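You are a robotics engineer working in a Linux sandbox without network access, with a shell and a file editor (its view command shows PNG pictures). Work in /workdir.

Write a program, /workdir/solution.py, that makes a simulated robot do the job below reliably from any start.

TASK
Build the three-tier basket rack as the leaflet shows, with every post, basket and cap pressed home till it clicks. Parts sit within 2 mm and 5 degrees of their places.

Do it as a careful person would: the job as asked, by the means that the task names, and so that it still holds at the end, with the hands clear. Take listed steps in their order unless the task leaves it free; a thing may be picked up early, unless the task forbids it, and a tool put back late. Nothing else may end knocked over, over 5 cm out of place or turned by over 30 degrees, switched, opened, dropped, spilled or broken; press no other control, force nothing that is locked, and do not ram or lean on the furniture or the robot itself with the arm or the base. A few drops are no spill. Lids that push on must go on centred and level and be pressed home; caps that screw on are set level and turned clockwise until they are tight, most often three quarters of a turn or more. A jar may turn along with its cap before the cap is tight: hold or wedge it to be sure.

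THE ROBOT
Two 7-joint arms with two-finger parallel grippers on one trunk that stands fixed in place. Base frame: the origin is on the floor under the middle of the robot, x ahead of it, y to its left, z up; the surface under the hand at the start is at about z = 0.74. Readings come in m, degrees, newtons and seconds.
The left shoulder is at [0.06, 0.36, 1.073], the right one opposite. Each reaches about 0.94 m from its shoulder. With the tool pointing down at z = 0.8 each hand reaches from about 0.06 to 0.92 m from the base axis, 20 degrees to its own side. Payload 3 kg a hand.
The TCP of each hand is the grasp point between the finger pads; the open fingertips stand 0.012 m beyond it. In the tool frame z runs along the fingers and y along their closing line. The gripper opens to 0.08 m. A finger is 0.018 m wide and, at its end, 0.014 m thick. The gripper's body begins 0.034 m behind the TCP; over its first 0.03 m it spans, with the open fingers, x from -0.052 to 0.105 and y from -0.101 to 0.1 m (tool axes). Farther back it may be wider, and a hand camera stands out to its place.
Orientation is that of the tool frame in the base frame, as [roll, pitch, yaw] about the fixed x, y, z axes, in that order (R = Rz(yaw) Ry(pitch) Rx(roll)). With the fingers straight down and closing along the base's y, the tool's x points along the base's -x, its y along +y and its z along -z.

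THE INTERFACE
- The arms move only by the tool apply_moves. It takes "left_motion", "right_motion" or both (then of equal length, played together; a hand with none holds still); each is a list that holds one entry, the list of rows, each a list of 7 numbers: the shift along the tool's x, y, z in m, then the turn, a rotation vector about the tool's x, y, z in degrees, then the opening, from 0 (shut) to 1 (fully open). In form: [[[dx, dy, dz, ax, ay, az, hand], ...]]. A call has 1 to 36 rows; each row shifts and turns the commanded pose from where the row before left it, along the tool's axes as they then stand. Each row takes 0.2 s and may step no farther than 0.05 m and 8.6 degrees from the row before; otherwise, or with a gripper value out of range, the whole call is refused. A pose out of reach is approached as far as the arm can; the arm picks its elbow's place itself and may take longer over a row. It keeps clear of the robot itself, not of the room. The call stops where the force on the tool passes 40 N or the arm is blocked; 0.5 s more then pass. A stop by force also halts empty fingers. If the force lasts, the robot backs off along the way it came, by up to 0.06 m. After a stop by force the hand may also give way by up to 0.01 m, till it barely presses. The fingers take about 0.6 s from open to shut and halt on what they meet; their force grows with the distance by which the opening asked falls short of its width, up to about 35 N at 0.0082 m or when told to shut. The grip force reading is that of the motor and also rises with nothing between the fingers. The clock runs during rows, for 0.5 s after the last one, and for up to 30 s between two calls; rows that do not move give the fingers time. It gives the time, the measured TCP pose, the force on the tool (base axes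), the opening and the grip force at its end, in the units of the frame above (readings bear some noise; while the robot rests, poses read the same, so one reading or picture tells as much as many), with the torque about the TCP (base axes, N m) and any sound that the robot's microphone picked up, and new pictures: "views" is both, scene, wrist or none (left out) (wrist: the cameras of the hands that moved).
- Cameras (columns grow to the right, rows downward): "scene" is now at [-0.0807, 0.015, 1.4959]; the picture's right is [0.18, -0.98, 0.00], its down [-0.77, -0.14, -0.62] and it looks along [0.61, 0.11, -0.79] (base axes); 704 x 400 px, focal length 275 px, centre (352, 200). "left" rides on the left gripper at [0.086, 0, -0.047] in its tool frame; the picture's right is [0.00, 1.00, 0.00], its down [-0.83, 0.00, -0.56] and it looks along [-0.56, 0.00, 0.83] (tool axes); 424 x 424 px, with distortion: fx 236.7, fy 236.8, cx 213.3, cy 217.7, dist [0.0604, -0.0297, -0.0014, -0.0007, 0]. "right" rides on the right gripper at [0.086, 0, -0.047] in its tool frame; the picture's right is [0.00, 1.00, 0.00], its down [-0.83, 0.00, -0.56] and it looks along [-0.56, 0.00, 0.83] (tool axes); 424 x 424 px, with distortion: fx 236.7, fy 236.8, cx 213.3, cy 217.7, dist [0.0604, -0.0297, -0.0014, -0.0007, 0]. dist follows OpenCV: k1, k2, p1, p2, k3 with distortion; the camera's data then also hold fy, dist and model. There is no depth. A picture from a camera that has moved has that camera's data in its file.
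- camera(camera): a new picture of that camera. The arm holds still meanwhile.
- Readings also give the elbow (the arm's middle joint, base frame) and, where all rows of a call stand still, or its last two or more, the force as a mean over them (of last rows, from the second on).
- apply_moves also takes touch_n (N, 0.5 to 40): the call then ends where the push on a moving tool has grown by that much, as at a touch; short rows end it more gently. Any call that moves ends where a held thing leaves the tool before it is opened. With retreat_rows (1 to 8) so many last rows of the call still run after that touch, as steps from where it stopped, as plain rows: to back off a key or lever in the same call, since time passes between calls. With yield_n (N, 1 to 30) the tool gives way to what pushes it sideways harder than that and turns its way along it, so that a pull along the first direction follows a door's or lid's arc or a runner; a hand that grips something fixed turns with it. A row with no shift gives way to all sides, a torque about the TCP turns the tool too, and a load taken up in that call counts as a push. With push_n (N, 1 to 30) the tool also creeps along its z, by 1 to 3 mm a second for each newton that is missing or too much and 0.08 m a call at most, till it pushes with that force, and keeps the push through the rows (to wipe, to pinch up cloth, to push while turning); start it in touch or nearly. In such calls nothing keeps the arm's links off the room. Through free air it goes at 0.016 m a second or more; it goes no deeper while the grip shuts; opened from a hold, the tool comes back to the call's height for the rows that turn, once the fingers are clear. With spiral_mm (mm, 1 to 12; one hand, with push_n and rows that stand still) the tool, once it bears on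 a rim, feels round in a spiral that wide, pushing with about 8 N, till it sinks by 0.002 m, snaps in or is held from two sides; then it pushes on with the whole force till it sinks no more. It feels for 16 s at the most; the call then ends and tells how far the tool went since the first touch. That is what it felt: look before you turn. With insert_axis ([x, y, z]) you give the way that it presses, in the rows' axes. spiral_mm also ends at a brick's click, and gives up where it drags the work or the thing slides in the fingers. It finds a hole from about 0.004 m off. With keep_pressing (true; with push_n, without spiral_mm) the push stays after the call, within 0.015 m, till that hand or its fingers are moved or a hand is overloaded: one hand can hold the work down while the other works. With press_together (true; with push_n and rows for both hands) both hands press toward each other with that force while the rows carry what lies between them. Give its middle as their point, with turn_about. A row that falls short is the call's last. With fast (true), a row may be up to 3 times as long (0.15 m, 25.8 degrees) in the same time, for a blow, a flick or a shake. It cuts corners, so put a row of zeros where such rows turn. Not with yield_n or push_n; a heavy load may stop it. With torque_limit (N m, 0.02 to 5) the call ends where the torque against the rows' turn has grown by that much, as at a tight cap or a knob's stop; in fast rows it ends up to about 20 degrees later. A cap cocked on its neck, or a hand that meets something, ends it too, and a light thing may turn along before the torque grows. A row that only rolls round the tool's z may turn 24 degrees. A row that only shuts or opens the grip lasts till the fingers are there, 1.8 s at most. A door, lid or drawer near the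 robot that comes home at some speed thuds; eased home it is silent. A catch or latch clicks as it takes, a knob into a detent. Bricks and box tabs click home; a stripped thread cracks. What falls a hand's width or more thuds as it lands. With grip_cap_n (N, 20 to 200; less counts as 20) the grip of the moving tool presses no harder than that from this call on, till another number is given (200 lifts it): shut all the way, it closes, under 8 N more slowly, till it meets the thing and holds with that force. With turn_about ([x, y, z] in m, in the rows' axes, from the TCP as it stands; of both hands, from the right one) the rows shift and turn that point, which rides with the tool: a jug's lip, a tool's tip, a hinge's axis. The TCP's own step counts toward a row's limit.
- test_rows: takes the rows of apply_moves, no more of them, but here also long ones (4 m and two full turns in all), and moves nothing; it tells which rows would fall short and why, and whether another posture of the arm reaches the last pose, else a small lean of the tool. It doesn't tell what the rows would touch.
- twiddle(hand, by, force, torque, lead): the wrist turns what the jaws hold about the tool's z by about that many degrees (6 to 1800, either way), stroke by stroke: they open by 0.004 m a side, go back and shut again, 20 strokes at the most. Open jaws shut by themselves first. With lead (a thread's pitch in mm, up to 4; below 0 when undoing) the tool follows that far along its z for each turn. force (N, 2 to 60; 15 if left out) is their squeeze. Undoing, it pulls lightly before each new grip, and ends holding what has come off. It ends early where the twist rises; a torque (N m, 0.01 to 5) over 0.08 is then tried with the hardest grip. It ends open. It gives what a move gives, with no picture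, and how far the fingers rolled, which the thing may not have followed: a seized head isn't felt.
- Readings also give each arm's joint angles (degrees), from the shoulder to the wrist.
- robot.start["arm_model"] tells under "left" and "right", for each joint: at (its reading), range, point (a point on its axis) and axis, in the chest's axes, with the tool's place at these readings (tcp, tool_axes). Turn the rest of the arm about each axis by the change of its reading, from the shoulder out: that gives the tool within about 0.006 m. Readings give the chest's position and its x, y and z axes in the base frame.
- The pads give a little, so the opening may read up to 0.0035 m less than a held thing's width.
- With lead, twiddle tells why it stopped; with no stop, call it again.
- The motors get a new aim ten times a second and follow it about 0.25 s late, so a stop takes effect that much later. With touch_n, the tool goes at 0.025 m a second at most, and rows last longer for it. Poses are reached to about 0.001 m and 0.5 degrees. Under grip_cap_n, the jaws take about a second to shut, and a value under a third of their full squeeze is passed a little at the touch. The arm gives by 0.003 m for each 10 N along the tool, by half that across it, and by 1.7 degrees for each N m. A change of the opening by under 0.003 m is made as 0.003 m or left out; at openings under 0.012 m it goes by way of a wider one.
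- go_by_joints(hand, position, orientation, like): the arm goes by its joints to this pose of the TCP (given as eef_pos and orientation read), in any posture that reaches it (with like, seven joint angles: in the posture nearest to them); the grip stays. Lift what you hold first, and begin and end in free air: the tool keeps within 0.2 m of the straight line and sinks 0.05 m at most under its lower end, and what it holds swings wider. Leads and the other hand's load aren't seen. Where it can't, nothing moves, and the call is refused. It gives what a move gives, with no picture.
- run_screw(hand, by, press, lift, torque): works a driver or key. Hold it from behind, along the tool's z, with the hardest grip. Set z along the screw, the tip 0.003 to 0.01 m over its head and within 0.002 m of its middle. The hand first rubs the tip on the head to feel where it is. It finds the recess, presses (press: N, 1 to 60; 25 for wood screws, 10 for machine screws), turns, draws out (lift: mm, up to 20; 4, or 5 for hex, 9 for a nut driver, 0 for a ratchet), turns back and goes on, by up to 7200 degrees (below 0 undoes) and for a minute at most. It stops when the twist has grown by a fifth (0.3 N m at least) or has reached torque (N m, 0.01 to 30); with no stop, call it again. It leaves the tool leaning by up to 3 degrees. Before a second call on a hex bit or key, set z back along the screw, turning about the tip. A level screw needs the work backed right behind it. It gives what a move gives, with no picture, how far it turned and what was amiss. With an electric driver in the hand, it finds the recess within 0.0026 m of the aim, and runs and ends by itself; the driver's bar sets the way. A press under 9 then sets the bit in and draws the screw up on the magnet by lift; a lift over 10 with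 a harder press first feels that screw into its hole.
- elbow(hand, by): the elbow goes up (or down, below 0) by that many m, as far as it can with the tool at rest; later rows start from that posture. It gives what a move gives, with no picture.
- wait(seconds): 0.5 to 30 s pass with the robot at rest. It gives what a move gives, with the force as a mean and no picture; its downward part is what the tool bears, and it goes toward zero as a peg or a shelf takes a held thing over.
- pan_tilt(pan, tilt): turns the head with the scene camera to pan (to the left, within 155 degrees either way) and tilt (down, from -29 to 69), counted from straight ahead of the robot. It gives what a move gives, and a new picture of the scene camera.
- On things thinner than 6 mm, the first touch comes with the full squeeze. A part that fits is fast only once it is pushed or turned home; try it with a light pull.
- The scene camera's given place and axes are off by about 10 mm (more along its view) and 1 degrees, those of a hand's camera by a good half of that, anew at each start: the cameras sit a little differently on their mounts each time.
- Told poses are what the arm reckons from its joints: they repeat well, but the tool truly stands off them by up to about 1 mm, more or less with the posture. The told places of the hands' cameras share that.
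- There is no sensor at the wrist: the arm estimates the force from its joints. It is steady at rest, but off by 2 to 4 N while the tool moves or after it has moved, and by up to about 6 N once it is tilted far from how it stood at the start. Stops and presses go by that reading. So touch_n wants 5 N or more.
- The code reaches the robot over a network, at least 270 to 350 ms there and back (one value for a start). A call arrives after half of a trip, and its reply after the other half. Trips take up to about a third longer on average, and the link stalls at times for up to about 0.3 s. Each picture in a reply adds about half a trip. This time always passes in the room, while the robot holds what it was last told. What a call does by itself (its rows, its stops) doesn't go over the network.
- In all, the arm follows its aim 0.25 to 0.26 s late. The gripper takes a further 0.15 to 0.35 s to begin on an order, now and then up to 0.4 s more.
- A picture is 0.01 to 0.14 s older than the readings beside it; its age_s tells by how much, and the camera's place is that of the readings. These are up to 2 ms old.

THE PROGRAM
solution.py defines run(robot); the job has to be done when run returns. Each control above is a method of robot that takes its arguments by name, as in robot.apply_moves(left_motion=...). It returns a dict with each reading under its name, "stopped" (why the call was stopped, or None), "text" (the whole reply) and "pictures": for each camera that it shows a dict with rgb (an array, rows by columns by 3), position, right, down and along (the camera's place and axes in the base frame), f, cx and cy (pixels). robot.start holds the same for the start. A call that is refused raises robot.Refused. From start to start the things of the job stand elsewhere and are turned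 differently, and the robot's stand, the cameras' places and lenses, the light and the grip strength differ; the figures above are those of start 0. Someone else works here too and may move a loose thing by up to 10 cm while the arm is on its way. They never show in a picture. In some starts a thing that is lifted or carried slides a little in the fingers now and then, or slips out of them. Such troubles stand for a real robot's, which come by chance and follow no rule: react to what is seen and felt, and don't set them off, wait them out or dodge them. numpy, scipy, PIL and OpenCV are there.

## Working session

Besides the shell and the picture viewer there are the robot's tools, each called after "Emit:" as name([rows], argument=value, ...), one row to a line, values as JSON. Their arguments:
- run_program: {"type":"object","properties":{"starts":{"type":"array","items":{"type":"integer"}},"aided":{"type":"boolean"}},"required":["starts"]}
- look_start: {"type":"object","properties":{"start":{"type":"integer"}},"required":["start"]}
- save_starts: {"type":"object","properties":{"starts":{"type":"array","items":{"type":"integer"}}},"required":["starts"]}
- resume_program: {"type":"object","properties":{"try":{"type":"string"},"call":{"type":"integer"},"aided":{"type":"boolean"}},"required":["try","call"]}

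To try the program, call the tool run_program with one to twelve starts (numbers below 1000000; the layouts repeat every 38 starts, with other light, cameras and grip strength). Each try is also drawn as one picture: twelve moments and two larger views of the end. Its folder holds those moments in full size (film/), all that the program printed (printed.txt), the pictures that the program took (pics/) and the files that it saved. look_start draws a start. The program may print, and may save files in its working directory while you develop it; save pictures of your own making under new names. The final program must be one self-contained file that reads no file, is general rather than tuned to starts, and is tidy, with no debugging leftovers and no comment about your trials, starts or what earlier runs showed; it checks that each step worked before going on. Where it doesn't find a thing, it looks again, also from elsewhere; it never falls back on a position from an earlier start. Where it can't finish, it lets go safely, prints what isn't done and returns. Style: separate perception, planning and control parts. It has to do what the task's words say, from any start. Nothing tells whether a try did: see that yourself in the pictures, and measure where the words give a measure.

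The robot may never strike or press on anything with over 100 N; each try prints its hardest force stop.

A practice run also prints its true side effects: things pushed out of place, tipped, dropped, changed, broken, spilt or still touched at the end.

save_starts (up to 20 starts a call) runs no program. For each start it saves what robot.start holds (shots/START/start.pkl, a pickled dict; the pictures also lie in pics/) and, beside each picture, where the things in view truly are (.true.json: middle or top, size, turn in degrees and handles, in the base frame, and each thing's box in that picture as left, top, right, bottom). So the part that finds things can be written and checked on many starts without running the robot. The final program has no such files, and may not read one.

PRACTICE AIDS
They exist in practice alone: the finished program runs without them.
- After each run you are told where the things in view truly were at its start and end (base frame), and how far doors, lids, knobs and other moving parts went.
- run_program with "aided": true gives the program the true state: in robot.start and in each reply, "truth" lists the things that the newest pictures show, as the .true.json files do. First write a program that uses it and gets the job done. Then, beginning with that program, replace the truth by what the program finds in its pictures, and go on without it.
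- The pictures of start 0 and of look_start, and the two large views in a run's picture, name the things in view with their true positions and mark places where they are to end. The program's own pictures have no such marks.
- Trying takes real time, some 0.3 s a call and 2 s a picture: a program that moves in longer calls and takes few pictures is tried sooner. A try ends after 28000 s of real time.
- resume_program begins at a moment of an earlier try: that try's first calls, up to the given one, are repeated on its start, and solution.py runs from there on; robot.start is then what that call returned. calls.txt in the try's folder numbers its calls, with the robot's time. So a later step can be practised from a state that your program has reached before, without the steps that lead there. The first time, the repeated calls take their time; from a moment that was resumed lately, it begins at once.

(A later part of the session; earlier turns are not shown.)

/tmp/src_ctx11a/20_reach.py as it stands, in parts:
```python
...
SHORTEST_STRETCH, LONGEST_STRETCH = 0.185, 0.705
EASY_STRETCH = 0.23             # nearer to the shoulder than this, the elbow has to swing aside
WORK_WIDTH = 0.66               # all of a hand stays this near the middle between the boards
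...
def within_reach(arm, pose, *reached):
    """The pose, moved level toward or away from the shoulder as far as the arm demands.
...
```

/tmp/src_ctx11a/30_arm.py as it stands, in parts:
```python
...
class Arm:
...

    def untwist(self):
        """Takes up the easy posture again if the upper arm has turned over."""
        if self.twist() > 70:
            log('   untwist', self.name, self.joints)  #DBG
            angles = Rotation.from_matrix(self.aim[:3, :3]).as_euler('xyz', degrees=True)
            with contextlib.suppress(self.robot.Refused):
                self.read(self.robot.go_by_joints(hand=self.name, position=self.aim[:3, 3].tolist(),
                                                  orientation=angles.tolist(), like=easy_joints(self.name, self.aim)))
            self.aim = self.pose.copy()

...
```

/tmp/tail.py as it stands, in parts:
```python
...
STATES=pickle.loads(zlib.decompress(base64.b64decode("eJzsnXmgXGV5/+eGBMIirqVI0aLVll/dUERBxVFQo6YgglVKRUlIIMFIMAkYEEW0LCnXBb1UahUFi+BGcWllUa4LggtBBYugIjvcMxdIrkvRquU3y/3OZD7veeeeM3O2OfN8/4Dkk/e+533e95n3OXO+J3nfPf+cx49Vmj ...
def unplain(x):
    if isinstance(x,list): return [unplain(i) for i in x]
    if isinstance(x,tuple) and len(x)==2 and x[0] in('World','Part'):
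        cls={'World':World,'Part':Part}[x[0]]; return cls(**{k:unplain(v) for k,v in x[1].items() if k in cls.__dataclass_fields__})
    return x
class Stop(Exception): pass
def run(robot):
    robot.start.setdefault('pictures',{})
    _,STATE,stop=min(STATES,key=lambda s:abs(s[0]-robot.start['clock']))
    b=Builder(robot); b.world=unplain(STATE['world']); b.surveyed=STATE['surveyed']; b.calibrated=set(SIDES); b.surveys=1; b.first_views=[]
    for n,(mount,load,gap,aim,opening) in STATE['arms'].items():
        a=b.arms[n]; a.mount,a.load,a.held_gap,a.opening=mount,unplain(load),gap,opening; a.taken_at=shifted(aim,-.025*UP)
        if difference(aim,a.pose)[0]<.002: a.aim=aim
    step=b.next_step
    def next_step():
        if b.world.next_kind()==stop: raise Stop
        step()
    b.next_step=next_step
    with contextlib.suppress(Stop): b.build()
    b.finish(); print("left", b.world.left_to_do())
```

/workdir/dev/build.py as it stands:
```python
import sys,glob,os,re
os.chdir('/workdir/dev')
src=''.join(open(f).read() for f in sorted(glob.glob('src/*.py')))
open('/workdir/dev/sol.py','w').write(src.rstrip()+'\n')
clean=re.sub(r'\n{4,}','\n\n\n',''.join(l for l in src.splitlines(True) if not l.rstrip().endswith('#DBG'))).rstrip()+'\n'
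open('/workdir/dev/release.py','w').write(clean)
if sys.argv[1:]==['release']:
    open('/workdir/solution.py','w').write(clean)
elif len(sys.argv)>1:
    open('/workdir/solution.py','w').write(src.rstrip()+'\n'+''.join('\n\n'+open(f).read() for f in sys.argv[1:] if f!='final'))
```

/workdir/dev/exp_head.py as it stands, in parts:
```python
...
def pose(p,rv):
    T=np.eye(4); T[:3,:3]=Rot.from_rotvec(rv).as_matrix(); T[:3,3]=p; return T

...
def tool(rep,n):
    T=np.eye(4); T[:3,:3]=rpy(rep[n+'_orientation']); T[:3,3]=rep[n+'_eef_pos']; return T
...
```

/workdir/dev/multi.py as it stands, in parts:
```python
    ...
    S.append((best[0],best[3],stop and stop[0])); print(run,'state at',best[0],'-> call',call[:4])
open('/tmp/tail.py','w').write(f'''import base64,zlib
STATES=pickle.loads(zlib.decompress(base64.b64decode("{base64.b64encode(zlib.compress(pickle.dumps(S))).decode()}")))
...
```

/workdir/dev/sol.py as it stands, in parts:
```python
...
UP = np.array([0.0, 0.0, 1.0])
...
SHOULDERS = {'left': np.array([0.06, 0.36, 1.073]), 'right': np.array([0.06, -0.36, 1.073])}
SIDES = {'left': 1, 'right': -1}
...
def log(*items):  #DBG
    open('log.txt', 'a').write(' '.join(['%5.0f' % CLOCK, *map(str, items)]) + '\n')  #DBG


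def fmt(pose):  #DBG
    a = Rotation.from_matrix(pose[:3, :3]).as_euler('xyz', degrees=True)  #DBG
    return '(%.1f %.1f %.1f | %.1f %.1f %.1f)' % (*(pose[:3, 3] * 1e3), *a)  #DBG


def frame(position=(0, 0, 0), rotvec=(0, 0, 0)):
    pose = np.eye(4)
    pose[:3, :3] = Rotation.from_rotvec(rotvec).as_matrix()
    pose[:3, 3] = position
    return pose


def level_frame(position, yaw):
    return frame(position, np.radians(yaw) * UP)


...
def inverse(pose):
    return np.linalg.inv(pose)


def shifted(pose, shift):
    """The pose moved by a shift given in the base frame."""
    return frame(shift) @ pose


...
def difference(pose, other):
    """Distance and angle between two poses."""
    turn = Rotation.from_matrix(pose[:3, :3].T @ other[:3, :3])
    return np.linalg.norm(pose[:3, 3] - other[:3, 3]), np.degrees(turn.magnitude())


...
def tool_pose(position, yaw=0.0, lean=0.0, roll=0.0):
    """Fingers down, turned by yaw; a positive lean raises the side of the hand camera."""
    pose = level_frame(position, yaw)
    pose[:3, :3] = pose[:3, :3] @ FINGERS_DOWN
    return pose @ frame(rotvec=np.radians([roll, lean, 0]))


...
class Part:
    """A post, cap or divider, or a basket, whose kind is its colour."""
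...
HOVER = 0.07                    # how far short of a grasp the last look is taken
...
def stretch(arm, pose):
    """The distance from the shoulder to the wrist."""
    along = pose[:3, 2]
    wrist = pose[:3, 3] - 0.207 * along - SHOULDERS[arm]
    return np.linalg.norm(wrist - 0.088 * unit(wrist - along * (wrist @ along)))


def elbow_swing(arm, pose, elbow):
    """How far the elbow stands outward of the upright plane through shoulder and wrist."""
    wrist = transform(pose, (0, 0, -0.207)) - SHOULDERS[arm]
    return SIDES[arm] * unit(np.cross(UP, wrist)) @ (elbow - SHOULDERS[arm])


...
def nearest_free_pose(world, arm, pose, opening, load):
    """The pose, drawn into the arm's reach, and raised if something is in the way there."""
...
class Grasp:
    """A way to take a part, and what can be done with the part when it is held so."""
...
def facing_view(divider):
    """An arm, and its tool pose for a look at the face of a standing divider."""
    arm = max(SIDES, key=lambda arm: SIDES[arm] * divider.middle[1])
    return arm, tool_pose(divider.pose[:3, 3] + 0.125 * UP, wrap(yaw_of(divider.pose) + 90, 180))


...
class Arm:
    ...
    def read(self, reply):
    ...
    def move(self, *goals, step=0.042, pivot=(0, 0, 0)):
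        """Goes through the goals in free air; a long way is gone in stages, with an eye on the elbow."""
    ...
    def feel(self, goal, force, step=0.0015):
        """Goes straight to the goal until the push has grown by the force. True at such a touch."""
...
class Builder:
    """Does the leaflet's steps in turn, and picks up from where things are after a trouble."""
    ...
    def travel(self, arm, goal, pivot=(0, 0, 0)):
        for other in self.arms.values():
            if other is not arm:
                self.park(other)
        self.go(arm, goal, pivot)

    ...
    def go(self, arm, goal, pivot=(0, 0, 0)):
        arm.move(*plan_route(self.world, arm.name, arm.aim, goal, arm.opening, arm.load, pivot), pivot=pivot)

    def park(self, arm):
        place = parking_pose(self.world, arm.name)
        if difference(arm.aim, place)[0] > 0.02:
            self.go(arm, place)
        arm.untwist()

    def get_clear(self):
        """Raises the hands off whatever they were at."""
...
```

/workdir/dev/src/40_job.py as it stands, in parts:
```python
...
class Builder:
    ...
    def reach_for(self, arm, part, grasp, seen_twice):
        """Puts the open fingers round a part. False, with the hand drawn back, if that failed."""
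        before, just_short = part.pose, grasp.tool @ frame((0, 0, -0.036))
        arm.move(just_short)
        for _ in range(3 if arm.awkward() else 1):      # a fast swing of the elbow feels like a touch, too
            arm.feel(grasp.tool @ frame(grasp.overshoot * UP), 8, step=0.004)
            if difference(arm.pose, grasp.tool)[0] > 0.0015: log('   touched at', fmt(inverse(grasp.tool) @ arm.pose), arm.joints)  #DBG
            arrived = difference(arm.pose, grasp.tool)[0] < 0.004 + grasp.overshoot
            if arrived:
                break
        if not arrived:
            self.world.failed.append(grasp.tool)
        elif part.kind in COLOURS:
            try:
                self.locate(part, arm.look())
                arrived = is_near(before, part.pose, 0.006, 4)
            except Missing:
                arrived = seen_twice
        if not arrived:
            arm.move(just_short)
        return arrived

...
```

```bash
cd /workdir/dev; python3 multi.py 052_start422:1130 >/dev/null; python3 - <<'EOF'
t=open('/tmp/tail.py').read()
head=t[:t.index('class Stop')]
open('/tmp/tail2.py','w').write(head+'''
def run(robot):
    STATE=STATES[0][1]
    b=Builder(robot); b.world=w=unplain(STATE['world']); b.surveyed=True
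    def J(a): return '%s swing %.2f z %.3f'%(np.round(a.joints).astype(int).tolist(), elbow_swing(a.name,a.pose,a.elbow), a.elbow[2])
    trials=[('left',.331,.255,'stall',-.05),('left',.331,.255,'stall',-.02),('left',.331,.255,'before',-.05),('left',.331,.255,'hover',-.05),
            ('left',.325,.255,'stall',-.05),('left',.337,.255,'stall',-.05),('left',.343,.255,'stall',-.05),('left',.35,.255,'stall',-.05),('left',.347,.33,'stall',-.05),('left',.31,.255,'stall',-.05),
            ('right',.331,-.255,'stall',-.05),('right',.348,-.354,'stall',-.05),('right',.34,-.354,'stall',-.05),('right',.356,-.354,'stall',-.05)]
    for name,x,y,when,by in trials:
        a=b.arms[name]; part=Part('divider',level_frame((x,y,.7494),89.3)); tool=tool_pose((x,y,.7894),-90.7*SIDES[name])
        log('TRIAL',name,x,y,when,by,round(stretch(name,tool),4))
        try:
            a.opening=.06; b.travel(a,nearest_free_pose(w,name,facing_view(part)[1],.06,None))
            a.opening=.022; b.travel(a,nearest_free_pose(w,name,tool@frame((0,0,-HOVER)),.022,None)); log('  hover',fmt(a.pose),J(a))
            if when=='hover': a.read(robot.elbow(hand=name,by=by)); log('  lowered',fmt(a.pose),J(a))
            a.move(tool@frame((0,0,-.036))); log('  short',fmt(a.pose),J(a))
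            if when=='before': a.read(robot.elbow(hand=name,by=by)); log('  lowered',fmt(a.pose),J(a))
            for k in range(3):
                touched=a.feel(tool,8,step=.004); log('  feel',touched,a.stopped,fmt(inverse(tool)@a.pose),J(a),a.force)
                if difference(a.pose,tool)[0]<.004: break
                a.read(robot.elbow(hand=name,by=by)); log('  lowered',fmt(inverse(tool)@a.pose),J(a))
                a.aim=a.pose.copy()
            a.move(shifted(a.aim,.025*UP),step=.01); log('  lifted',fmt(inverse(tool)@a.pose),J(a))
            b.go(a,tool_pose((.372,-.01*SIDES[name],1.04),0)); log('  over rack',J(a))
        except Trouble as e:
            log('TROUBLE',e,J(a)); b.get_clear()
        with contextlib.suppress(Trouble): b.park(a)
''')
EOF
python3 build.py /tmp/tail2.py
```

```text
(no output)
```

Emit:
run_program(starts=[441])

```text
start 441: the program ran to its end; ended at 479 s after 329 calls; force stops 0; side effects: none; picture: runs/053_start441/film.png
truly, at the start (base frame, m): footed blue basket middle [0.705, 0.076, 0.767], turned -13.0 degrees; white basket divider middle [0.655, 0.347, 0.774], turned -87.0 degrees; white basket divider middle [0.63, -0.262, 0.774], turned -91.0 degrees; pink basket middle [0.855, 0.332, 0.772], turned 92.0 degrees; yellow basket middle [0.89, -0.23, 0.772], turned 2.0 degrees; grey post middle [0.708, 0.44, 0.793], turned 93.0 degrees; grey post middle [0.711, 0.38, 0.793], turned 93.0 degrees; grey post middle [0.714, 0.32, 0.793], turned 93.0 degrees; grey post middle [0.717, 0.26, 0.793], turned 93.0 degrees; grey post middle [0.689, -0.173, 0.793], turned 89.0 degrees; grey post middle [0.688, -0.233, 0.793], turned 89.0 degrees; grey post middle [0.687, -0.293, 0.793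], turned 89.0 degrees; grey post middle [0.687, -0.353, 0.793], turned 89.0 degrees; grey dome cap middle [0.589, 0.478, 0.752], turned 130.0 degrees; grey dome cap middle [0.587, 0.364, 0.752], turned 161.0 degrees; grey dome cap middle [0.666, -0.059, 0.752], turned 41.0 degrees
truly, at the end (base frame, m): footed blue basket middle [0.705, 0.076, 0.767], turned -13.0 degrees; white basket divider middle [0.655, 0.347, 0.774], turned -87.0 degrees; white basket divider middle [0.63, -0.262, 0.774], turned -91.0 degrees; pink basket middle [0.855, 0.332, 0.772], turned 92.0 degrees; yellow basket middle [0.89, -0.23, 0.772], turned 2.0 degrees; grey post middle [0.708, 0.44, 0.793], turned 93.0 degrees; grey post middle [0.711, 0.38, 0.793], turned 93.0 degrees; grey post middle [0.714, 0.32, 0.793], turned 93.0 degrees; grey post middle [0.717, 0.26, 0.793], turned 93.0 degrees; grey post middle [0.689, -0.173, 0.793], turned 89.0 degrees; grey post middle [0.688, -0.233, 0.793], turned 89.0 degrees; grey post middle [0.687, -0.293, 0.793], turned 89.0 degrees; grey post middle [0.687, -0.353, 0.793], turned 89.0 degrees; grey dome cap middle [0.589, 0.478, 0.752], turned 130.0 degrees; grey dome cap middle [0.587, 0.364, 0.752], turned 161.0 degrees; grey dome cap middle [0.666, -0.059, 0.752], turned 41.0 degrees
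```

```bash
cd /workdir; cut -c1-230 runs/053_start441/log.txt
```

```text
    0 TRIAL left 0.331 0.255 stall -0.05 0.2166
    5    elbow right 0.05 -> 0.05 [ -4. -31. -16.]
   14   hover (354.7 245.7 859.3 | 180.0 -0.1 89.2) [25, -11, -5, 171, -3, 20, -68] swing 0.01 z 1.399
   16   short (331.8 254.6 825.7 | 180.0 -0.1 89.2) [66, -7, -54, 174, -30, 12, -50] swing 0.04 z 1.393
   18   feel False None (-0.2 -0.1 -18.5 | -0.0 0.1 0.1) [116, -2, -101, 174, -18, 6, -57] swing 0.02 z 1.388 [0.0, 0.2, 0.5]
   20   lowered (-0.3 -0.2 -18.5 | -0.0 0.1 0.1) [116, -2, -101, 174, -18, 6, -57] swing 0.02 z 1.388
   21   feel False None (-0.3 -0.2 -18.5 | -0.0 0.1 0.1) [116, -2, -101, 174, -18, 6, -57] swing 0.02 z 1.388 [-0.1, 0.1, 0.5]
   22   lowered (-0.3 -0.2 -18.5 | -0.0 0.1 0.1) [116, -2, -101, 174, -18, 6, -57] swing 0.02 z 1.388
   23   feel False None (-0.3 -0.2 -18.5 | -0.0 0.1 0.1) [116, -2, -101, 174, -18, 6, -57] swing 0.02 z 1.388 [-0.1, 0.0, 0.5]
   24   lowered (-0.3 -0.2 -18.5 | -0.0 0.1 0.1) [116, -2, -101, 174, -18, 6, -57] swing 0.02 z 1.388
   25    off 0 24.3 0.0 (330.8 254.7 832.9 | 180.0 -0.1 89.2) [109.7, -2.2, -95.0, 173.7, -21.1, 6.5, -55.1]
   25 TROUBLE the left arm fell short of its goal [110, -2, -95, 174, -21, 6, -55] swing 0.02 z 1.388
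   35    elbow left 0.17 -> 0.04 [ 19. -36. -11.]
   38 TRIAL left 0.331 0.255 stall -0.02 0.2166
   48   hover (354.5 246.2 860.0 | -179.9 0.0 89.2) [28, -12, -8, 171, -5, 20, -66] swing 0.01 z 1.399
   50   short (330.8 254.9 825.2 | -179.9 -0.1 89.2) [68, -8, -57, 174, -31, 12, -49] swing 0.05 z 1.392
   52   feel False None (0.4 -0.4 -18.8 | 0.2 0.0 0.1) [112, -2, -97, 174, -18, 6, -57] swing 0.02 z 1.388 [1.2, -1.8, 1.3]
   53   lowered (0.4 -0.3 -18.9 | 0.1 0.1 0.1) [112, -2, -97, 174, -18, 6, -57] swing 0.02 z 1.388
   54   feel False None (0.4 -0.3 -18.9 | 0.1 0.1 0.1) [112, -2, -97, 174, -18, 6, -57] swing 0.02 z 1.388 [1.2, -1.8, 1.4]
   55   lowered (0.4 -0.3 -18.9 | 0.1 0.1 0.1) [112, -2, -97, 174, -18, 6, -57] swing 0.02 z 1.388
   56   feel False None (0.4 -0.4 -18.9 | 0.1 0.1 0.1) [112, -2, -97, 174, -18, 6, -57] swing 0.02 z 1.388 [1.3, -1.9, 1.3]
   57   lowered (0.4 -0.3 -18.9 | 0.1 0.1 0.1) [112, -2, -97, 174, -18, 6, -57] swing 0.02 z 1.388
   59   lifted (0.9 -0.6 -44.1 | 0.1 0.1 0.1) [73, -14, -66, 173, -44, 18, -40] swing 0.08 z 1.388
   67    elbow left 0.1 -> 0.03 [ 49. -27. -11.]
   70   over rack [47, -9, 3, 134, 0, 55, 50] swing -0.00 z 1.398
   76    elbow left 0.11 -> 0.04 [  5. -36. -12.]
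   76 TRIAL left 0.331 0.255 before -0.05 0.2166
   86   hover (355.0 245.8 859.8 | 180.0 -0.1 89.5) [31, -12, -12, 171, -7, 20, -65] swing 0.01 z 1.399
   88   short (331.2 254.7 825.6 | 180.0 -0.1 89.5) [65, -7, -53, 174, -29, 12, -50] swing 0.04 z 1.393
   89   lowered (331.2 254.8 825.4 | 180.0 -0.1 89.5) [82, -11, -74, 172, -45, 16, -39] swing 0.07 z 1.387
   92   feel False None (-0.3 0.7 -17.6 | -0.0 0.0 -0.2) [124, -2, -109, 174, -19, 6, -56] swing 0.02 z 1.388 [-0.9, -0.9, 2.1]
   93   lowered (-0.2 0.7 -17.6 | -0.0 0.1 -0.2) [124, -2, -109, 174, -19, 6, -56] swing 0.02 z 1.388
   94   feel False None (-0.2 0.7 -17.6 | -0.0 0.1 -0.2) [124, -2, -109, 174, -19, 6, -56] swing 0.02 z 1.388 [-0.9, -0.9, 2.2]
   95   lowered (-0.2 0.7 -17.6 | -0.0 0.1 -0.2) [124, -2, -109, 174, -19, 6, -56] swing 0.02 z 1.388
   96   feel False None (-0.2 0.7 -17.6 | -0.0 0.1 -0.2) [124, -2, -109, 174, -19, 6, -56] swing 0.02 z 1.388 [-0.9, -0.9, 2.2]
   97   lowered (-0.2 0.7 -17.6 | -0.0 0.1 -0.2) [124, -2, -109, 174, -19, 6, -56] swing 0.02 z 1.388
   98    off 0 24.2 0.0 (331.7 254.8 832.0 | 180.0 -0.1 89.5) [118.7, -1.8, -103.1, 173.7, -17.7, 6.2, -57.3]
   98 TROUBLE the left arm fell short of its goal [119, -2, -103, 174, -18, 6, -57] swing 0.02 z 1.388
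  108    elbow left 0.17 -> 0.08 [ 29. -38. -22.]
  110    elbow left 0.08 -> 0.04 [ 20. -36. -13.]
  112 TRIAL left 0.331 0.255 hover -0.05 0.2166
  122   hover (355.5 245.6 858.9 | 179.9 0.0 89.4) [29, -11, -10, 171, -6, 20, -66] swing 0.01 z 1.399
  125   lowered (355.7 245.5 859.4 | 179.9 0.0 89.5) [-42, -30, 78, 166, 59, 35, -109] swing -0.17 z 1.354
  126   short (330.9 255.2 825.5 | 179.8 -0.0 89.5) [-48, -22, 88, 170, 65, 24, -113] swing -0.14 z 1.367
  129   feel False None (0.6 0.1 -0.3 | -0.2 0.0 -0.2) [-76, -21, 118, 166, 78, 19, -124] swing -0.14 z 1.353 [-0.1, 0.2, 0.9]
  131   lifted (0.7 -0.0 -25.3 | -0.1 0.0 -0.2) [-57, -16, 96, 170, 62, 18, -112] swing -0.11 z 1.375
  139    elbow left -0.24 -> -0.07 [ 12. -29.  26.]
  142   over rack [-1, -14, 49, 133, 12, 56, 40] swing -0.06 z 1.393
  147 TRIAL left 0.325 0.255 stall -0.05 0.2114
  156   hover (354.1 243.9 858.6 | -179.8 -0.2 89.3) [14, -11, 8, 171, 4, 20, -72] swing -0.01 z 1.399
  159   short (325.3 255.4 825.2 | -179.9 -0.1 89.4) [-47, -38, 92, 169, 78, 39, -120] swing -0.21 z 1.320
  162   feel False None (0.3 0.3 0.1 | 0.1 0.1 -0.1) [-61, -38, 108, 165, 88, 36, -127] swing -0.22 z 1.307 [1.0, 0.3, 1.5]
  164   lifted (-0.0 -0.5 -24.1 | 0.1 0.1 -0.1) [-52, -36, 97, 168, 80, 36, -122] swing -0.21 z 1.322
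  172    elbow left -0.26 -> -0.05 [ 19. -28.  19.]
  175   over rack [9, -11, 40, 133, 8, 56, 43] swing -0.04 z 1.395
  181 TRIAL left 0.337 0.255 stall -0.05 0.2219
  190   hover (355.8 248.1 859.6 | 179.7 0.1 89.2) [21, -11, 0, 171, 0, 20, -70] swing 0.00 z 1.399
  192   short (337.9 255.3 825.5 | 179.8 0.1 89.2) [-4, -5, 29, 174, 13, 11, -79] swing -0.02 z 1.394
  195   feel False None (-0.2 0.6 0.1 | -0.2 0.0 0.1) [-2, 7, 12, 170, -36, 3, -44] swing 0.03 z 1.376 [1.0, -0.7, 1.2]
  197   lifted (-0.6 0.7 -24.6 | -0.2 -0.1 0.1) [-16, -1, 39, 174, 7, 7, -75] swing -0.01 z 1.391
  202    elbow left -0.14 -> -0.06 [ 14. -28.  23.]
  204   over rack [3, -13, 45, 133, 11, 56, 42] swing -0.05 z 1.394
  210 TRIAL left 0.343 0.255 stall -0.05 0.2272
  219   hover (356.3 250.5 859.8 | -179.8 -0.1 89.2) [17, -11, 4, 171, 2, 20, -72] swing -0.00 z 1.399
  221   short (343.1 254.9 825.4 | -179.8 -0.1 89.2) [17, -4, 4, 173, 1, 11, -71] swing -0.00 z 1.394
  223   feel False None (0.1 0.3 -0.1 | 0.3 0.1 0.1) [18, 7, 1, 171, -4, 2, -68] swing 0.00 z 1.377 [-1.1, -0.5, 1.6]
  225   lifted (-0.3 -0.4 -25.0 | 0.2 0.1 0.1) [16, -1, 5, 173, 0, 8, -70] swing -0.00 z 1.390
  232   over rack [6, -12, 42, 133, 9, 56, 43] swing -0.04 z 1.395
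  237 TRIAL left 0.35 0.255 stall -0.05 0.2334
  246   hover (357.7 253.1 859.9 | -180.0 -0.2 89.4) [18, -11, 3, 171, 1, 20, -71] swing -0.00 z 1.399
  248   short (349.2 254.8 825.6 | -179.9 0.3 89.3) [18, -3, 2, 172, 2, 11, -72] swing -0.00 z 1.393
  250   feel False None (-0.2 -0.7 0.2 | 0.1 -0.2 -0.0) [18, 7, 2, 170, 0, 2, -71] swing 0.00 z 1.376 [-0.5, 0.1, 1.5]
  252   lifted (-0.2 -0.4 -24.7 | 0.1 -0.2 -0.0) [17, 0, 3, 172, 2, 8, -72] swing -0.00 z 1.389
  258   over rack [10, -12, 39, 134, 9, 56, 43] swing -0.04 z 1.396
  264 TRIAL left 0.347 0.33 stall -0.05 0.2147
  273   hover (373.7 327.3 859.4 | 179.9 -0.1 89.2) [15, -12, -11, 171, -7, 20, -80] swing 0.01 z 1.399
  275   short (346.4 330.1 825.5 | 179.9 -0.2 89.3) [54, -8, -59, 174, -35, 13, -61] swing 0.05 z 1.392
  277   feel False None (0.7 -0.7 -19.7 | -0.1 0.2 -0.0) [87, -3, -89, 174, -26, 7, -67] swing 0.03 z 1.389 [0.8, 0.0, 1.0]
  278   lowered (0.8 -0.7 -19.7 | -0.1 0.2 -0.0) [87, -3, -89, 174, -27, 7, -67] swing 0.03 z 1.389
  279   feel False None (0.8 -0.7 -19.7 | -0.1 0.2 -0.0) [87, -3, -89, 174, -27, 7, -67] swing 0.03 z 1.389 [0.7, 0.0, 1.0]
  280   lowered (0.8 -0.7 -19.7 | -0.1 0.2 -0.0) [87, -3, -89, 174, -27, 7, -67] swing 0.03 z 1.389
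  282   feel False None (0.8 -0.7 -19.7 | -0.1 0.2 -0.0) [87, -3, -89, 174, -27, 7, -67] swing 0.03 z 1.389 [0.7, 0.0, 1.0]
  283   lowered (0.8 -0.7 -19.7 | -0.1 0.2 -0.0) [87, -3, -89, 174, -27, 7, -67] swing 0.03 z 1.389
  284   lifted (0.9 -0.0 -44.5 | 0.4 0.1 -0.0) [60, -16, -70, 172, -48, 20, -53] swing 0.09 z 1.385
  292    elbow left 0.09 -> 0.06 [ 57. -29. -22.]
  293    elbow left 0.06 -> 0.01 [ 38. -27.  -3.]
  296   over rack [37, -9, 13, 134, 3, 55, 48] swing -0.01 z 1.398
  303    elbow left 0.08 -> 0.05 [  7. -35. -13.]
  303 TRIAL left 0.31 0.255 stall -0.05 0.1985
  312   hover (351.4 237.8 859.5 | -179.9 -0.1 89.2) [33, -12, -13, 171, -8, 20, -63] swing 0.01 z 1.399
  316   short (310.4 256.1 825.5 | 180.0 0.0 89.2) [-42, -42, 91, 171, 81, 43, -120] swing -0.23 z 1.306
  319   feel False None (-0.5 0.1 0.1 | -0.0 0.1 0.1) [-55, -41, 106, 167, 92, 39, -126] swing -0.24 z 1.295 [0.1, 0.2, 1.8]
  320   lifted (-0.6 -0.3 -24.2 | -0.0 0.0 0.1) [-46, -40, 96, 170, 84, 40, -121] swing -0.23 z 1.309
  329    elbow left -0.27 -> -0.05 [ 22. -30.  17.]
  332   over rack [11, -11, 37, 133, 8, 56, 44] swing -0.04 z 1.396
  337 TRIAL right 0.331 -0.255 stall -0.05 0.2166
  337    raised (354.5 -245.9 874.4 | -180.0 0.0 179.3)
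  337    raised (354.5 -245.9 894.4 | -180.0 0.0 179.3)
  337    raised (354.5 -245.9 914.4 | -180.0 0.0 179.3)
  337    raised (354.5 -245.9 934.4 | -180.0 0.0 179.3)
  346   hover (354.0 -245.4 859.4 | -179.8 0.2 -89.3) [30, -12, -11, 172, -6, 20, -66] swing 0.01 z 1.399
  348   short (330.9 -254.1 825.9 | -179.8 0.2 -89.3) [68, -8, -56, 174, -32, 12, -48] swing 0.05 z 1.392
  350   feel False None (0.2 0.7 -18.6 | -0.3 0.0 0.1) [112, -2, -97, 174, -18, 6, -57] swing 0.02 z 1.388 [0.5, -0.6, -0.9]
  351   lowered (0.3 0.8 -18.6 | -0.3 0.0 0.1) [112, -2, -97, 174, -18, 6, -57] swing 0.02 z 1.388
  352   feel False None (0.2 0.8 -18.6 | -0.3 0.0 0.1) [112, -2, -97, 174, -18, 6, -57] swing 0.02 z 1.388 [0.5, -0.7, -0.8]
  354   lowered (0.2 0.8 -18.6 | -0.3 0.0 0.1) [112, -2, -97, 174, -18, 6, -57] swing 0.02 z 1.388
  355   feel False None (0.3 0.8 -18.6 | -0.3 0.0 0.1) [112, -2, -97, 174, -18, 6, -57] swing 0.02 z 1.388 [0.6, -0.6, -0.9]
  356   lowered (0.3 0.7 -18.6 | -0.3 0.0 0.1) [112, -2, -97, 174, -18, 6, -57] swing 0.02 z 1.388
  357    off 0 23.4 0.1 (330.3 -255.3 833.0 | 179.7 0.0 -89.4) [105.2, -2.7, -91.0, 173.5, -22.1, 7.2, -54.5]
  357 TROUBLE the right arm fell short of its goal [105, -3, -91, 174, -22, 7, -54] swing 0.02 z 1.389
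  367    elbow right 0.19 -> 0.01 [  6. -37.  -4.]
  370 TRIAL right 0.348 -0.354 stall -0.05 0.2142
  380   hover (376.1 -354.2 858.7 | -179.9 -0.1 -89.6) [10, -11, -11, 171, -7, 20, -85] swing 0.01 z 1.399
  382   short (347.9 -353.9 825.5 | 180.0 0.3 -89.1) [51, -9, -62, 174, -35, 13, -66] swing 0.05 z 1.391
  384   feel False None (-0.1 0.2 -20.4 | 0.0 -0.3 -0.2) [80, -3, -87, 174, -26, 7, -72] swing 0.03 z 1.389 [-0.3, -1.1, 0.4]
  385   lowered (-0.1 0.3 -20.4 | 0.0 -0.3 -0.2) [80, -3, -87, 174, -26, 7, -72] swing 0.03 z 1.389
  386   feel False None (-0.1 0.3 -20.4 | 0.0 -0.3 -0.2) [80, -3, -87, 174, -26, 7, -72] swing 0.03 z 1.389 [-0.4, -1.1, 0.3]
  387   lowered (-0.1 0.3 -20.4 | 0.0 -0.3 -0.2) [80, -3, -87, 174, -26, 7, -72] swing 0.03 z 1.389
  388   feel False None (-0.1 0.3 -20.4 | 0.0 -0.3 -0.2) [80, -3, -87, 174, -26, 7, -72] swing 0.03 z 1.389 [-0.4, -0.9, 0.6]
  389   lowered (-0.1 0.3 -20.4 | 0.0 -0.3 -0.2) [80, -3, -87, 174, -26, 7, -72] swing 0.03 z 1.389
  391   lifted (0.3 0.0 -44.9 | 0.1 -0.2 -0.3) [54, -15, -68, 173, -48, 19, -58] swing 0.09 z 1.386
  398    elbow right 0.09 -> 0.07 [ 52. -36. -22.]
  400    elbow right 0.07 -> 0.04 [ 43. -34. -13.]
  403   over rack [44, -9, 6, 134, 1, 55, 49] swing -0.01 z 1.398
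  410    elbow right 0.13 -> 0.07 [  3. -33. -22.]
  412    elbow right 0.07 -> 0.03 [-11. -31. -10.]
  412 TRIAL right 0.34 -0.354 stall -0.05 0.2068
  421   hover (375.6 -354.2 860.0 | 179.9 -0.1 -89.4) [14, -12, -15, 171, -9, 21, -84] swing 0.02 z 1.399
  425   short (340.3 -353.9 825.7 | 179.9 -0.1 -89.5) [-66, -34, 90, 170, 76, 36, -138] swing -0.20 z 1.334
  428   feel False None (-0.2 -0.0 0.1 | -0.1 0.1 0.2) [-82, -34, 109, 166, 87, 32, -147] swing -0.20 z 1.322 [0.1, 0.1, -0.4]
  430   lifted (-0.1 -0.4 -25.1 | -0.1 0.1 0.2) [-71, -32, 96, 169, 78, 32, -141] swing -0.19 z 1.337
  438    elbow right -0.28 -> -0.06 [ 11. -38.  17.]
  441   over rack [1, -13, 48, 133, 12, 56, 41] swing -0.05 z 1.393
  448 TRIAL right 0.356 -0.354 stall -0.05 0.2217
  458   hover (375.4 -353.5 859.7 | 179.6 0.4 -89.3) [9, -11, -9, 171, -4, 21, -87] swing 0.01 z 1.399
  459   short (355.9 -353.9 825.3 | 179.6 0.4 -89.3) [25, -5, -28, 174, -10, 11, -83] swing 0.02 z 1.394
  462   feel False None (-0.1 0.5 0.2 | -0.4 -0.4 0.0) [22, 7, -11, 171, 33, 3, -113] swing -0.03 z 1.377 [-0.1, -1.0, -0.1]
  464   lifted (-0.1 0.3 -24.6 | -0.4 -0.4 0.1) [31, -2, -32, 174, -3, 8, -88] swing 0.01 z 1.391
  470    off 0 2.1 0.5 (372.0 10.0 1040.0 | 180.0 0.0 180.0) [29.0, -9.5, 20.1, 133.4, 4.5, 55.6, 46.4]
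  470   over rack [29, -10, 20, 133, 4, 56, 46] swing -0.02 z 1.397
  478    elbow right 0.08 -> 0.06 [ -2. -32. -18.]
  479    elbow right 0.06 -> 0.06 [ -2. -32. -18.]
```

```bash
cd /workdir/dev; ./pe <<'EOF'
sub('20_reach.py','''EASY_STRETCH = 0.23 ''','''FOLDED_STRETCH = 0.2135         # with the elbow straight up, its joint is at its end here
EASY_STRETCH = 0.23 ''',1)
sub('30_arm.py','''    def untwist(self):''','''    def lower_elbow(self):
        """Swings the elbow aside, without which a fully folded arm gets stuck."""
        self.read(self.robot.elbow(hand=self.name, by=-0.05))
        log('   elbow down', self.name, round(elbow_swing(self.name, self.pose, self.elbow), 2), np.round(self.joints))  #DBG

    def untwist(self):''',1)
sub('40_job.py','''        arm.move(just_short)
        for _ in range(3''','''        if stretch(arm.name, just_short) < FOLDED_STRETCH:
            arm.lower_elbow()
        arm.move(just_short)
        for _ in range(3''',1)
EOF
python3 - <<'EOF'
t=open('/tmp/tail.py').read()
head=t[:t.index('class Stop')]
open('/tmp/tail2.py','w').write(head+'''
def run(robot):
    STATE=STATES[0][1]
    b=Builder(robot); b.world=w=unplain(STATE['world']); b.surveyed=True
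    rng=np.random.default_rng(int(abs(robot.start['left_eef_pos'][0]*1e4+robot.start['right_eef_pos'][1]*1e6)))
    def J(a): return '%s swing %.2f z %.3f'%(np.round(a.joints).astype(int).tolist(), elbow_swing(a.name,a.pose,a.elbow), a.elbow[2])
    for k in range(10):
        name=rng.choice(list(SIDES)); s=SIDES[name]; ang=np.radians(rng.uniform(-35,12))*s; want=rng.uniform(.208,.221) if rng.random()<.75 else rng.uniform(.19,.208)
        div=rng.random()<.7; z=.7894 if div else rng.choice([.7725,.765,.825]); r=.088+np.sqrt(want**2-(z+.207-1.073)**2)
        x,y=SHOULDERS[name][:2]+r*np.array([np.cos(ang),np.sin(ang)])
        yaw=-90*s+rng.uniform(-10,10) if div else np.degrees(ang)-45*s+rng.uniform(-80,80)
        a=b.arms[name]; part=Part('divider',level_frame((x,y,.7494),yaw)); tool=tool_pose((x,y,z),yaw)
        log('TRIAL',name,div,fmt(tool),round(yaw),round(stretch(name,tool),4),round(stretch(name,tool@frame((0,0,-.036))),4))
        try:
            if div: a.opening=.06; b.travel(a,nearest_free_pose(w,name,facing_view(part)[1],.06,None))
            a.opening=.022; b.travel(a,within_reach(name,tool@frame((0,0,-HOVER)))); log('  hover',fmt(a.pose),J(a))
            ok=b.reach_for(a,part,Grasp(tool,.022,.002,'fit',0),False); log('  RESULT',ok,fmt(inverse(tool)@a.pose),J(a))
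            a.move(shifted(a.aim,.025*UP),step=.01); log('  lifted',fmt(inverse(tool)@a.pose),J(a))
            b.go(a,tool_pose((.372,-.01*SIDES[name],1.04),0)); log('  over rack',J(a))
        except Trouble as e:
            log('TROUBLE',e,J(a)); b.get_clear()
        with contextlib.suppress(Trouble): b.park(a)
''')
EOF
python3 build.py /tmp/tail2.py
```

```text
(no output)
```

Emit:
run_program(starts=[441,452,455,425])

```text
start 441: the program ran to its end; ended at 346 s after 231 calls; force stops 0; side effects: none; picture: runs/054_start441/film.png
truly, at the start (base frame, m): footed blue basket middle [0.705, 0.076, 0.767], turned -13.0 degrees; white basket divider middle [0.655, 0.347, 0.774], turned -87.0 degrees; white basket divider middle [0.63, -0.262, 0.774], turned -91.0 degrees; pink basket middle [0.855, 0.332, 0.772], turned 92.0 degrees; yellow basket middle [0.89, -0.23, 0.772], turned 2.0 degrees; grey post middle [0.708, 0.44, 0.793], turned 93.0 degrees; grey post middle [0.711, 0.38, 0.793], turned 93.0 degrees; grey post middle [0.714, 0.32, 0.793], turned 93.0 degrees; grey post middle [0.717, 0.26, 0.793], turned 93.0 degrees; grey post middle [0.689, -0.173, 0.793], turned 89.0 degrees; grey post middle [0.688, -0.233, 0.793], turned 89.0 degrees; grey post middle [0.687, -0.293, 0.793], turned 89.0 degrees; grey post middle [0.687, -0.353, 0.793], turned 89.0 degrees; grey dome cap middle [0.589, 0.478, 0.752], turned 130.0 degrees; grey dome cap middle [0.587, 0.364, 0.752], turned 161.0 degrees; grey dome cap middle [0.666, -0.059, 0.752], turned 41.0 degrees
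truly, at the end (base frame, m): footed blue basket middle [0.705, 0.076, 0.767], turned -13.0 degrees; white basket divider middle [0.655, 0.347, 0.774], turned -87.0 degrees; white basket divider middle [0.63, -0.262, 0.774], turned -91.0 degrees; pink basket middle [0.855, 0.332, 0.772], turned 92.0 degrees; yellow basket middle [0.89, -0.23, 0.772], turned 2.0 degrees; grey post middle [0.708, 0.44, 0.793], turned 93.0 degrees; grey post middle [0.711, 0.38, 0.793], turned 93.0 degrees; grey post middle [0.714, 0.32, 0.793], turned 93.0 degrees; grey post middle [0.717, 0.26, 0.793], turned 93.0 degrees; grey post middle [0.689, -0.173, 0.793], turned 89.0 degrees; grey post middle [0.688, -0.233, 0.793], turned 89.0 degrees; grey post middle [0.687, -0.293, 0.793], turned 89.0 degrees; grey post middle [0.687, -0.353, 0.793], turned 89.0 degrees; grey dome cap middle [0.589, 0.478, 0.752], turned 130.0 degrees; grey dome cap middle [0.587, 0.364, 0.752], turned 161.0 degrees; grey dome cap middle [0.666, -0.059, 0.752], turned 41.0 degrees

start 452: the program ran to its end; ended at 361 s after 231 calls; force stops 0; side effects: none; picture: runs/054_start452/film.png
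truly, at the start (base frame, m): footed blue basket middle [0.805, 0.056, 0.767], turned -173.0 degrees; white basket divider middle [0.639, 0.377, 0.774], turned -93.0 degrees; white basket divider middle [0.636, -0.248, 0.774], turned -91.0 degrees; pink basket middle [0.858, 0.295, 0.772], turned 174.0 degrees; yellow basket middle [0.877, -0.212, 0.772], turned -46.0 degrees; grey post middle [0.702, 0.464, 0.793], turned 87.0 degrees; grey post middle [0.699, 0.404, 0.793], turned 87.0 degrees; grey post middle [0.695, 0.344, 0.793], turned 87.0 degrees; grey post middle [0.692, 0.284, 0.793], turned 87.0 degrees; grey post middle [0.695, -0.159, 0.793], turned 89.0 degrees; grey post middle [0.694, -0.219, 0.793], turned 89.0 degrees; grey post middle [0.693, -0.279, 0.793], turned 89.0 degrees; grey post middle [0.693, -0.339, 0.793], turned 89.0 degrees; grey dome cap middle [0.585, 0.46, 0.752], turned 126.0 degrees; grey dome cap middle [0.634, 0.207, 0.752], turned 120.0 degrees; grey dome cap middle [0.619, -0.036, 0.752], turned -116.0 degrees
truly, at the end (base frame, m): footed blue basket middle [0.805, 0.056, 0.767], turned -173.0 degrees; white basket divider middle [0.639, 0.377, 0.774], turned -93.0 degrees; white basket divider middle [0.636, -0.248, 0.774], turned -91.0 degrees; pink basket middle [0.858, 0.295, 0.772], turned 174.0 degrees; yellow basket middle [0.877, -0.212, 0.772], turned -46.0 degrees; grey post middle [0.702, 0.464, 0.793], turned 87.0 degrees; grey post middle [0.699, 0.404, 0.793], turned 87.0 degrees; grey post middle [0.695, 0.344, 0.793], turned 87.0 degrees; grey post middle [0.692, 0.284, 0.793], turned 87.0 degrees; grey post middle [0.695, -0.159, 0.793], turned 89.0 degrees; grey post middle [0.694, -0.219,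 0.793], turned 89.0 degrees; grey post middle [0.693, -0.279, 0.793], turned 89.0 degrees; grey post middle [0.693, -0.339, 0.793], turned 89.0 degrees; grey dome cap middle [0.585, 0.46, 0.752], turned 126.0 degrees; grey dome cap middle [0.634, 0.207, 0.752], turned 120.0 degrees; grey dome cap middle [0.619, -0.036, 0.752], turned -116.0 degrees

start 455: the program ran to its end; ended at 362 s after 244 calls; force stops 0; side effects: none; picture: runs/054_start455/film.png
truly, at the start (base frame, m): footed blue basket middle [0.738, 0.014, 0.767], turned -24.0 degrees; white basket divider middle [0.632, 0.305, 0.774], turned -90.0 degrees; white basket divider middle [0.647, -0.322, 0.774], turned -89.0 degrees; pink basket middle [0.865, 0.313, 0.772], turned 135.0 degrees; yellow basket middle [0.86, -0.259, 0.772], turned -72.0 degrees; grey post middle [0.69, 0.395, 0.793], turned 90.0 degrees; grey post middle [0.69, 0.335, 0.793], turned 90.0 degrees; grey post middle [0.69, 0.275, 0.793], turned 90.0 degrees; grey post middle [0.69, 0.215, 0.793], turned 90.0 degrees; grey post middle [0.704, -0.231, 0.793], turned 91.0 degrees; grey post middle [0.705, -0.291, 0.793], turned 91.0 degrees; grey post middle [0.705, -0.351, 0.793], turned 91.0 degrees; grey post middle [0.706, -0.411, 0.793], turned 91.0 degrees; grey dome cap middle [0.656, 0.484, 0.752], turned 169.0 degrees; grey dome cap middle [0.595, 0.155, 0.752], turned 92.0 degrees; grey dome cap middle [0.606, -0.156, 0.752], turned 134.0 degrees
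truly, at the end (base frame, m): footed blue basket middle [0.738, 0.014, 0.767], turned -24.0 degrees; white basket divider middle [0.632, 0.305, 0.774], turned -90.0 degrees; white basket divider middle [0.647, -0.322, 0.774], turned -89.0 degrees; pink basket middle [0.865, 0.313, 0.772], turned 135.0 degrees; yellow basket middle [0.86, -0.259, 0.772], turned -72.0 degrees; grey post middle [0.69, 0.395, 0.793], turned 90.0 degrees; grey post middle [0.69, 0.335, 0.793], turned 90.0 degrees; grey post middle [0.69, 0.275, 0.793], turned 90.0 degrees; grey post middle [0.69, 0.215, 0.793], turned 90.0 degrees; grey post middle [0.704, -0.231, 0.793], turned 91.0 degrees; grey post middle [0.705, -0.291, 0.793], turned 91.0 degrees; grey post middle [0.705, -0.351, 0.793], turned 91.0 degrees; grey post middle [0.706, -0.411, 0.793], turned 91.0 degrees; grey dome cap middle [0.656, 0.484, 0.752], turned 169.0 degrees; grey dome cap middle [0.595, 0.155, 0.752], turned 92.0 degrees; grey dome cap middle [0.606, -0.156, 0.752], turned 134.0 degrees

start 425: the program ran to its end; ended at 337 s after 225 calls; force stops 0; side effects: none; picture: runs/054_start425/film.png
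truly, at the start (base frame, m): footed blue basket middle [0.651, 0.057, 0.767], turned -136.0 degrees; white basket divider middle [0.59, 0.364, 0.774], turned -93.0 degrees; white basket divider middle [0.603, -0.267, 0.774], turned -94.0 degrees; pink basket middle [0.833, 0.317, 0.772], turned -164.0 degrees; yellow basket middle [0.825, -0.313, 0.772], turned 78.0 degrees; grey post middle [0.653, 0.45, 0.793], turned 87.0 degrees; grey post middle [0.65, 0.39, 0.793], turned 87.0 degrees; grey post middle [0.646, 0.331, 0.793], turned 87.0 degrees; grey post middle [0.643, 0.271, 0.793], turned 87.0 degrees; grey post middle [0.666, -0.181, 0.793], turned 86.0 degrees; grey post middle [0.663, -0.241, 0.793], turned 86.0 degrees; grey post middle [0.659, -0.301, 0.793], turned 86.0 degrees; grey post middle [0.655, -0.361, 0.793], turned 86.0 degrees; grey dome cap middle [0.537, 0.495, 0.752], turned 167.0 degrees; grey dome cap middle [0.677, 0.507, 0.751], turned -1.0 degrees; grey dome cap middle [0.672, -0.103, 0.752], turned -4.0 degrees
truly, at the end (base frame, m): footed blue basket middle [0.651, 0.057, 0.767], turned -136.0 degrees; white basket divider middle [0.59, 0.364, 0.774], turned -93.0 degrees; white basket divider middle [0.603, -0.267, 0.774], turned -94.0 degrees; pink basket middle [0.833, 0.317, 0.772], turned -164.0 degrees; yellow basket middle [0.825, -0.313, 0.772], turned 78.0 degrees; grey post middle [0.653, 0.45, 0.793], turned 87.0 degrees; grey post middle [0.65, 0.39, 0.793], turned 87.0 degrees; grey post middle [0.646, 0.331, 0.793], turned 87.0 degrees; grey post middle [0.643, 0.271, 0.793], turned 87.0 degrees; grey post middle [0.666, -0.181, 0.793], turned 86.0 degrees; grey post middle [0.663, -0.241, 0.793], turned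 86.0 degrees; grey post middle [0.659, -0.301, 0.793], turned 86.0 degrees; grey post middle [0.655, -0.361, 0.793], turned 86.0 degrees; grey dome cap middle [0.537, 0.495, 0.752], turned 167.0 degrees; grey dome cap middle [0.677, 0.507, 0.751], turned -1.0 degrees; grey dome cap middle [0.672, -0.103, 0.752], turned -4.0 degrees
```

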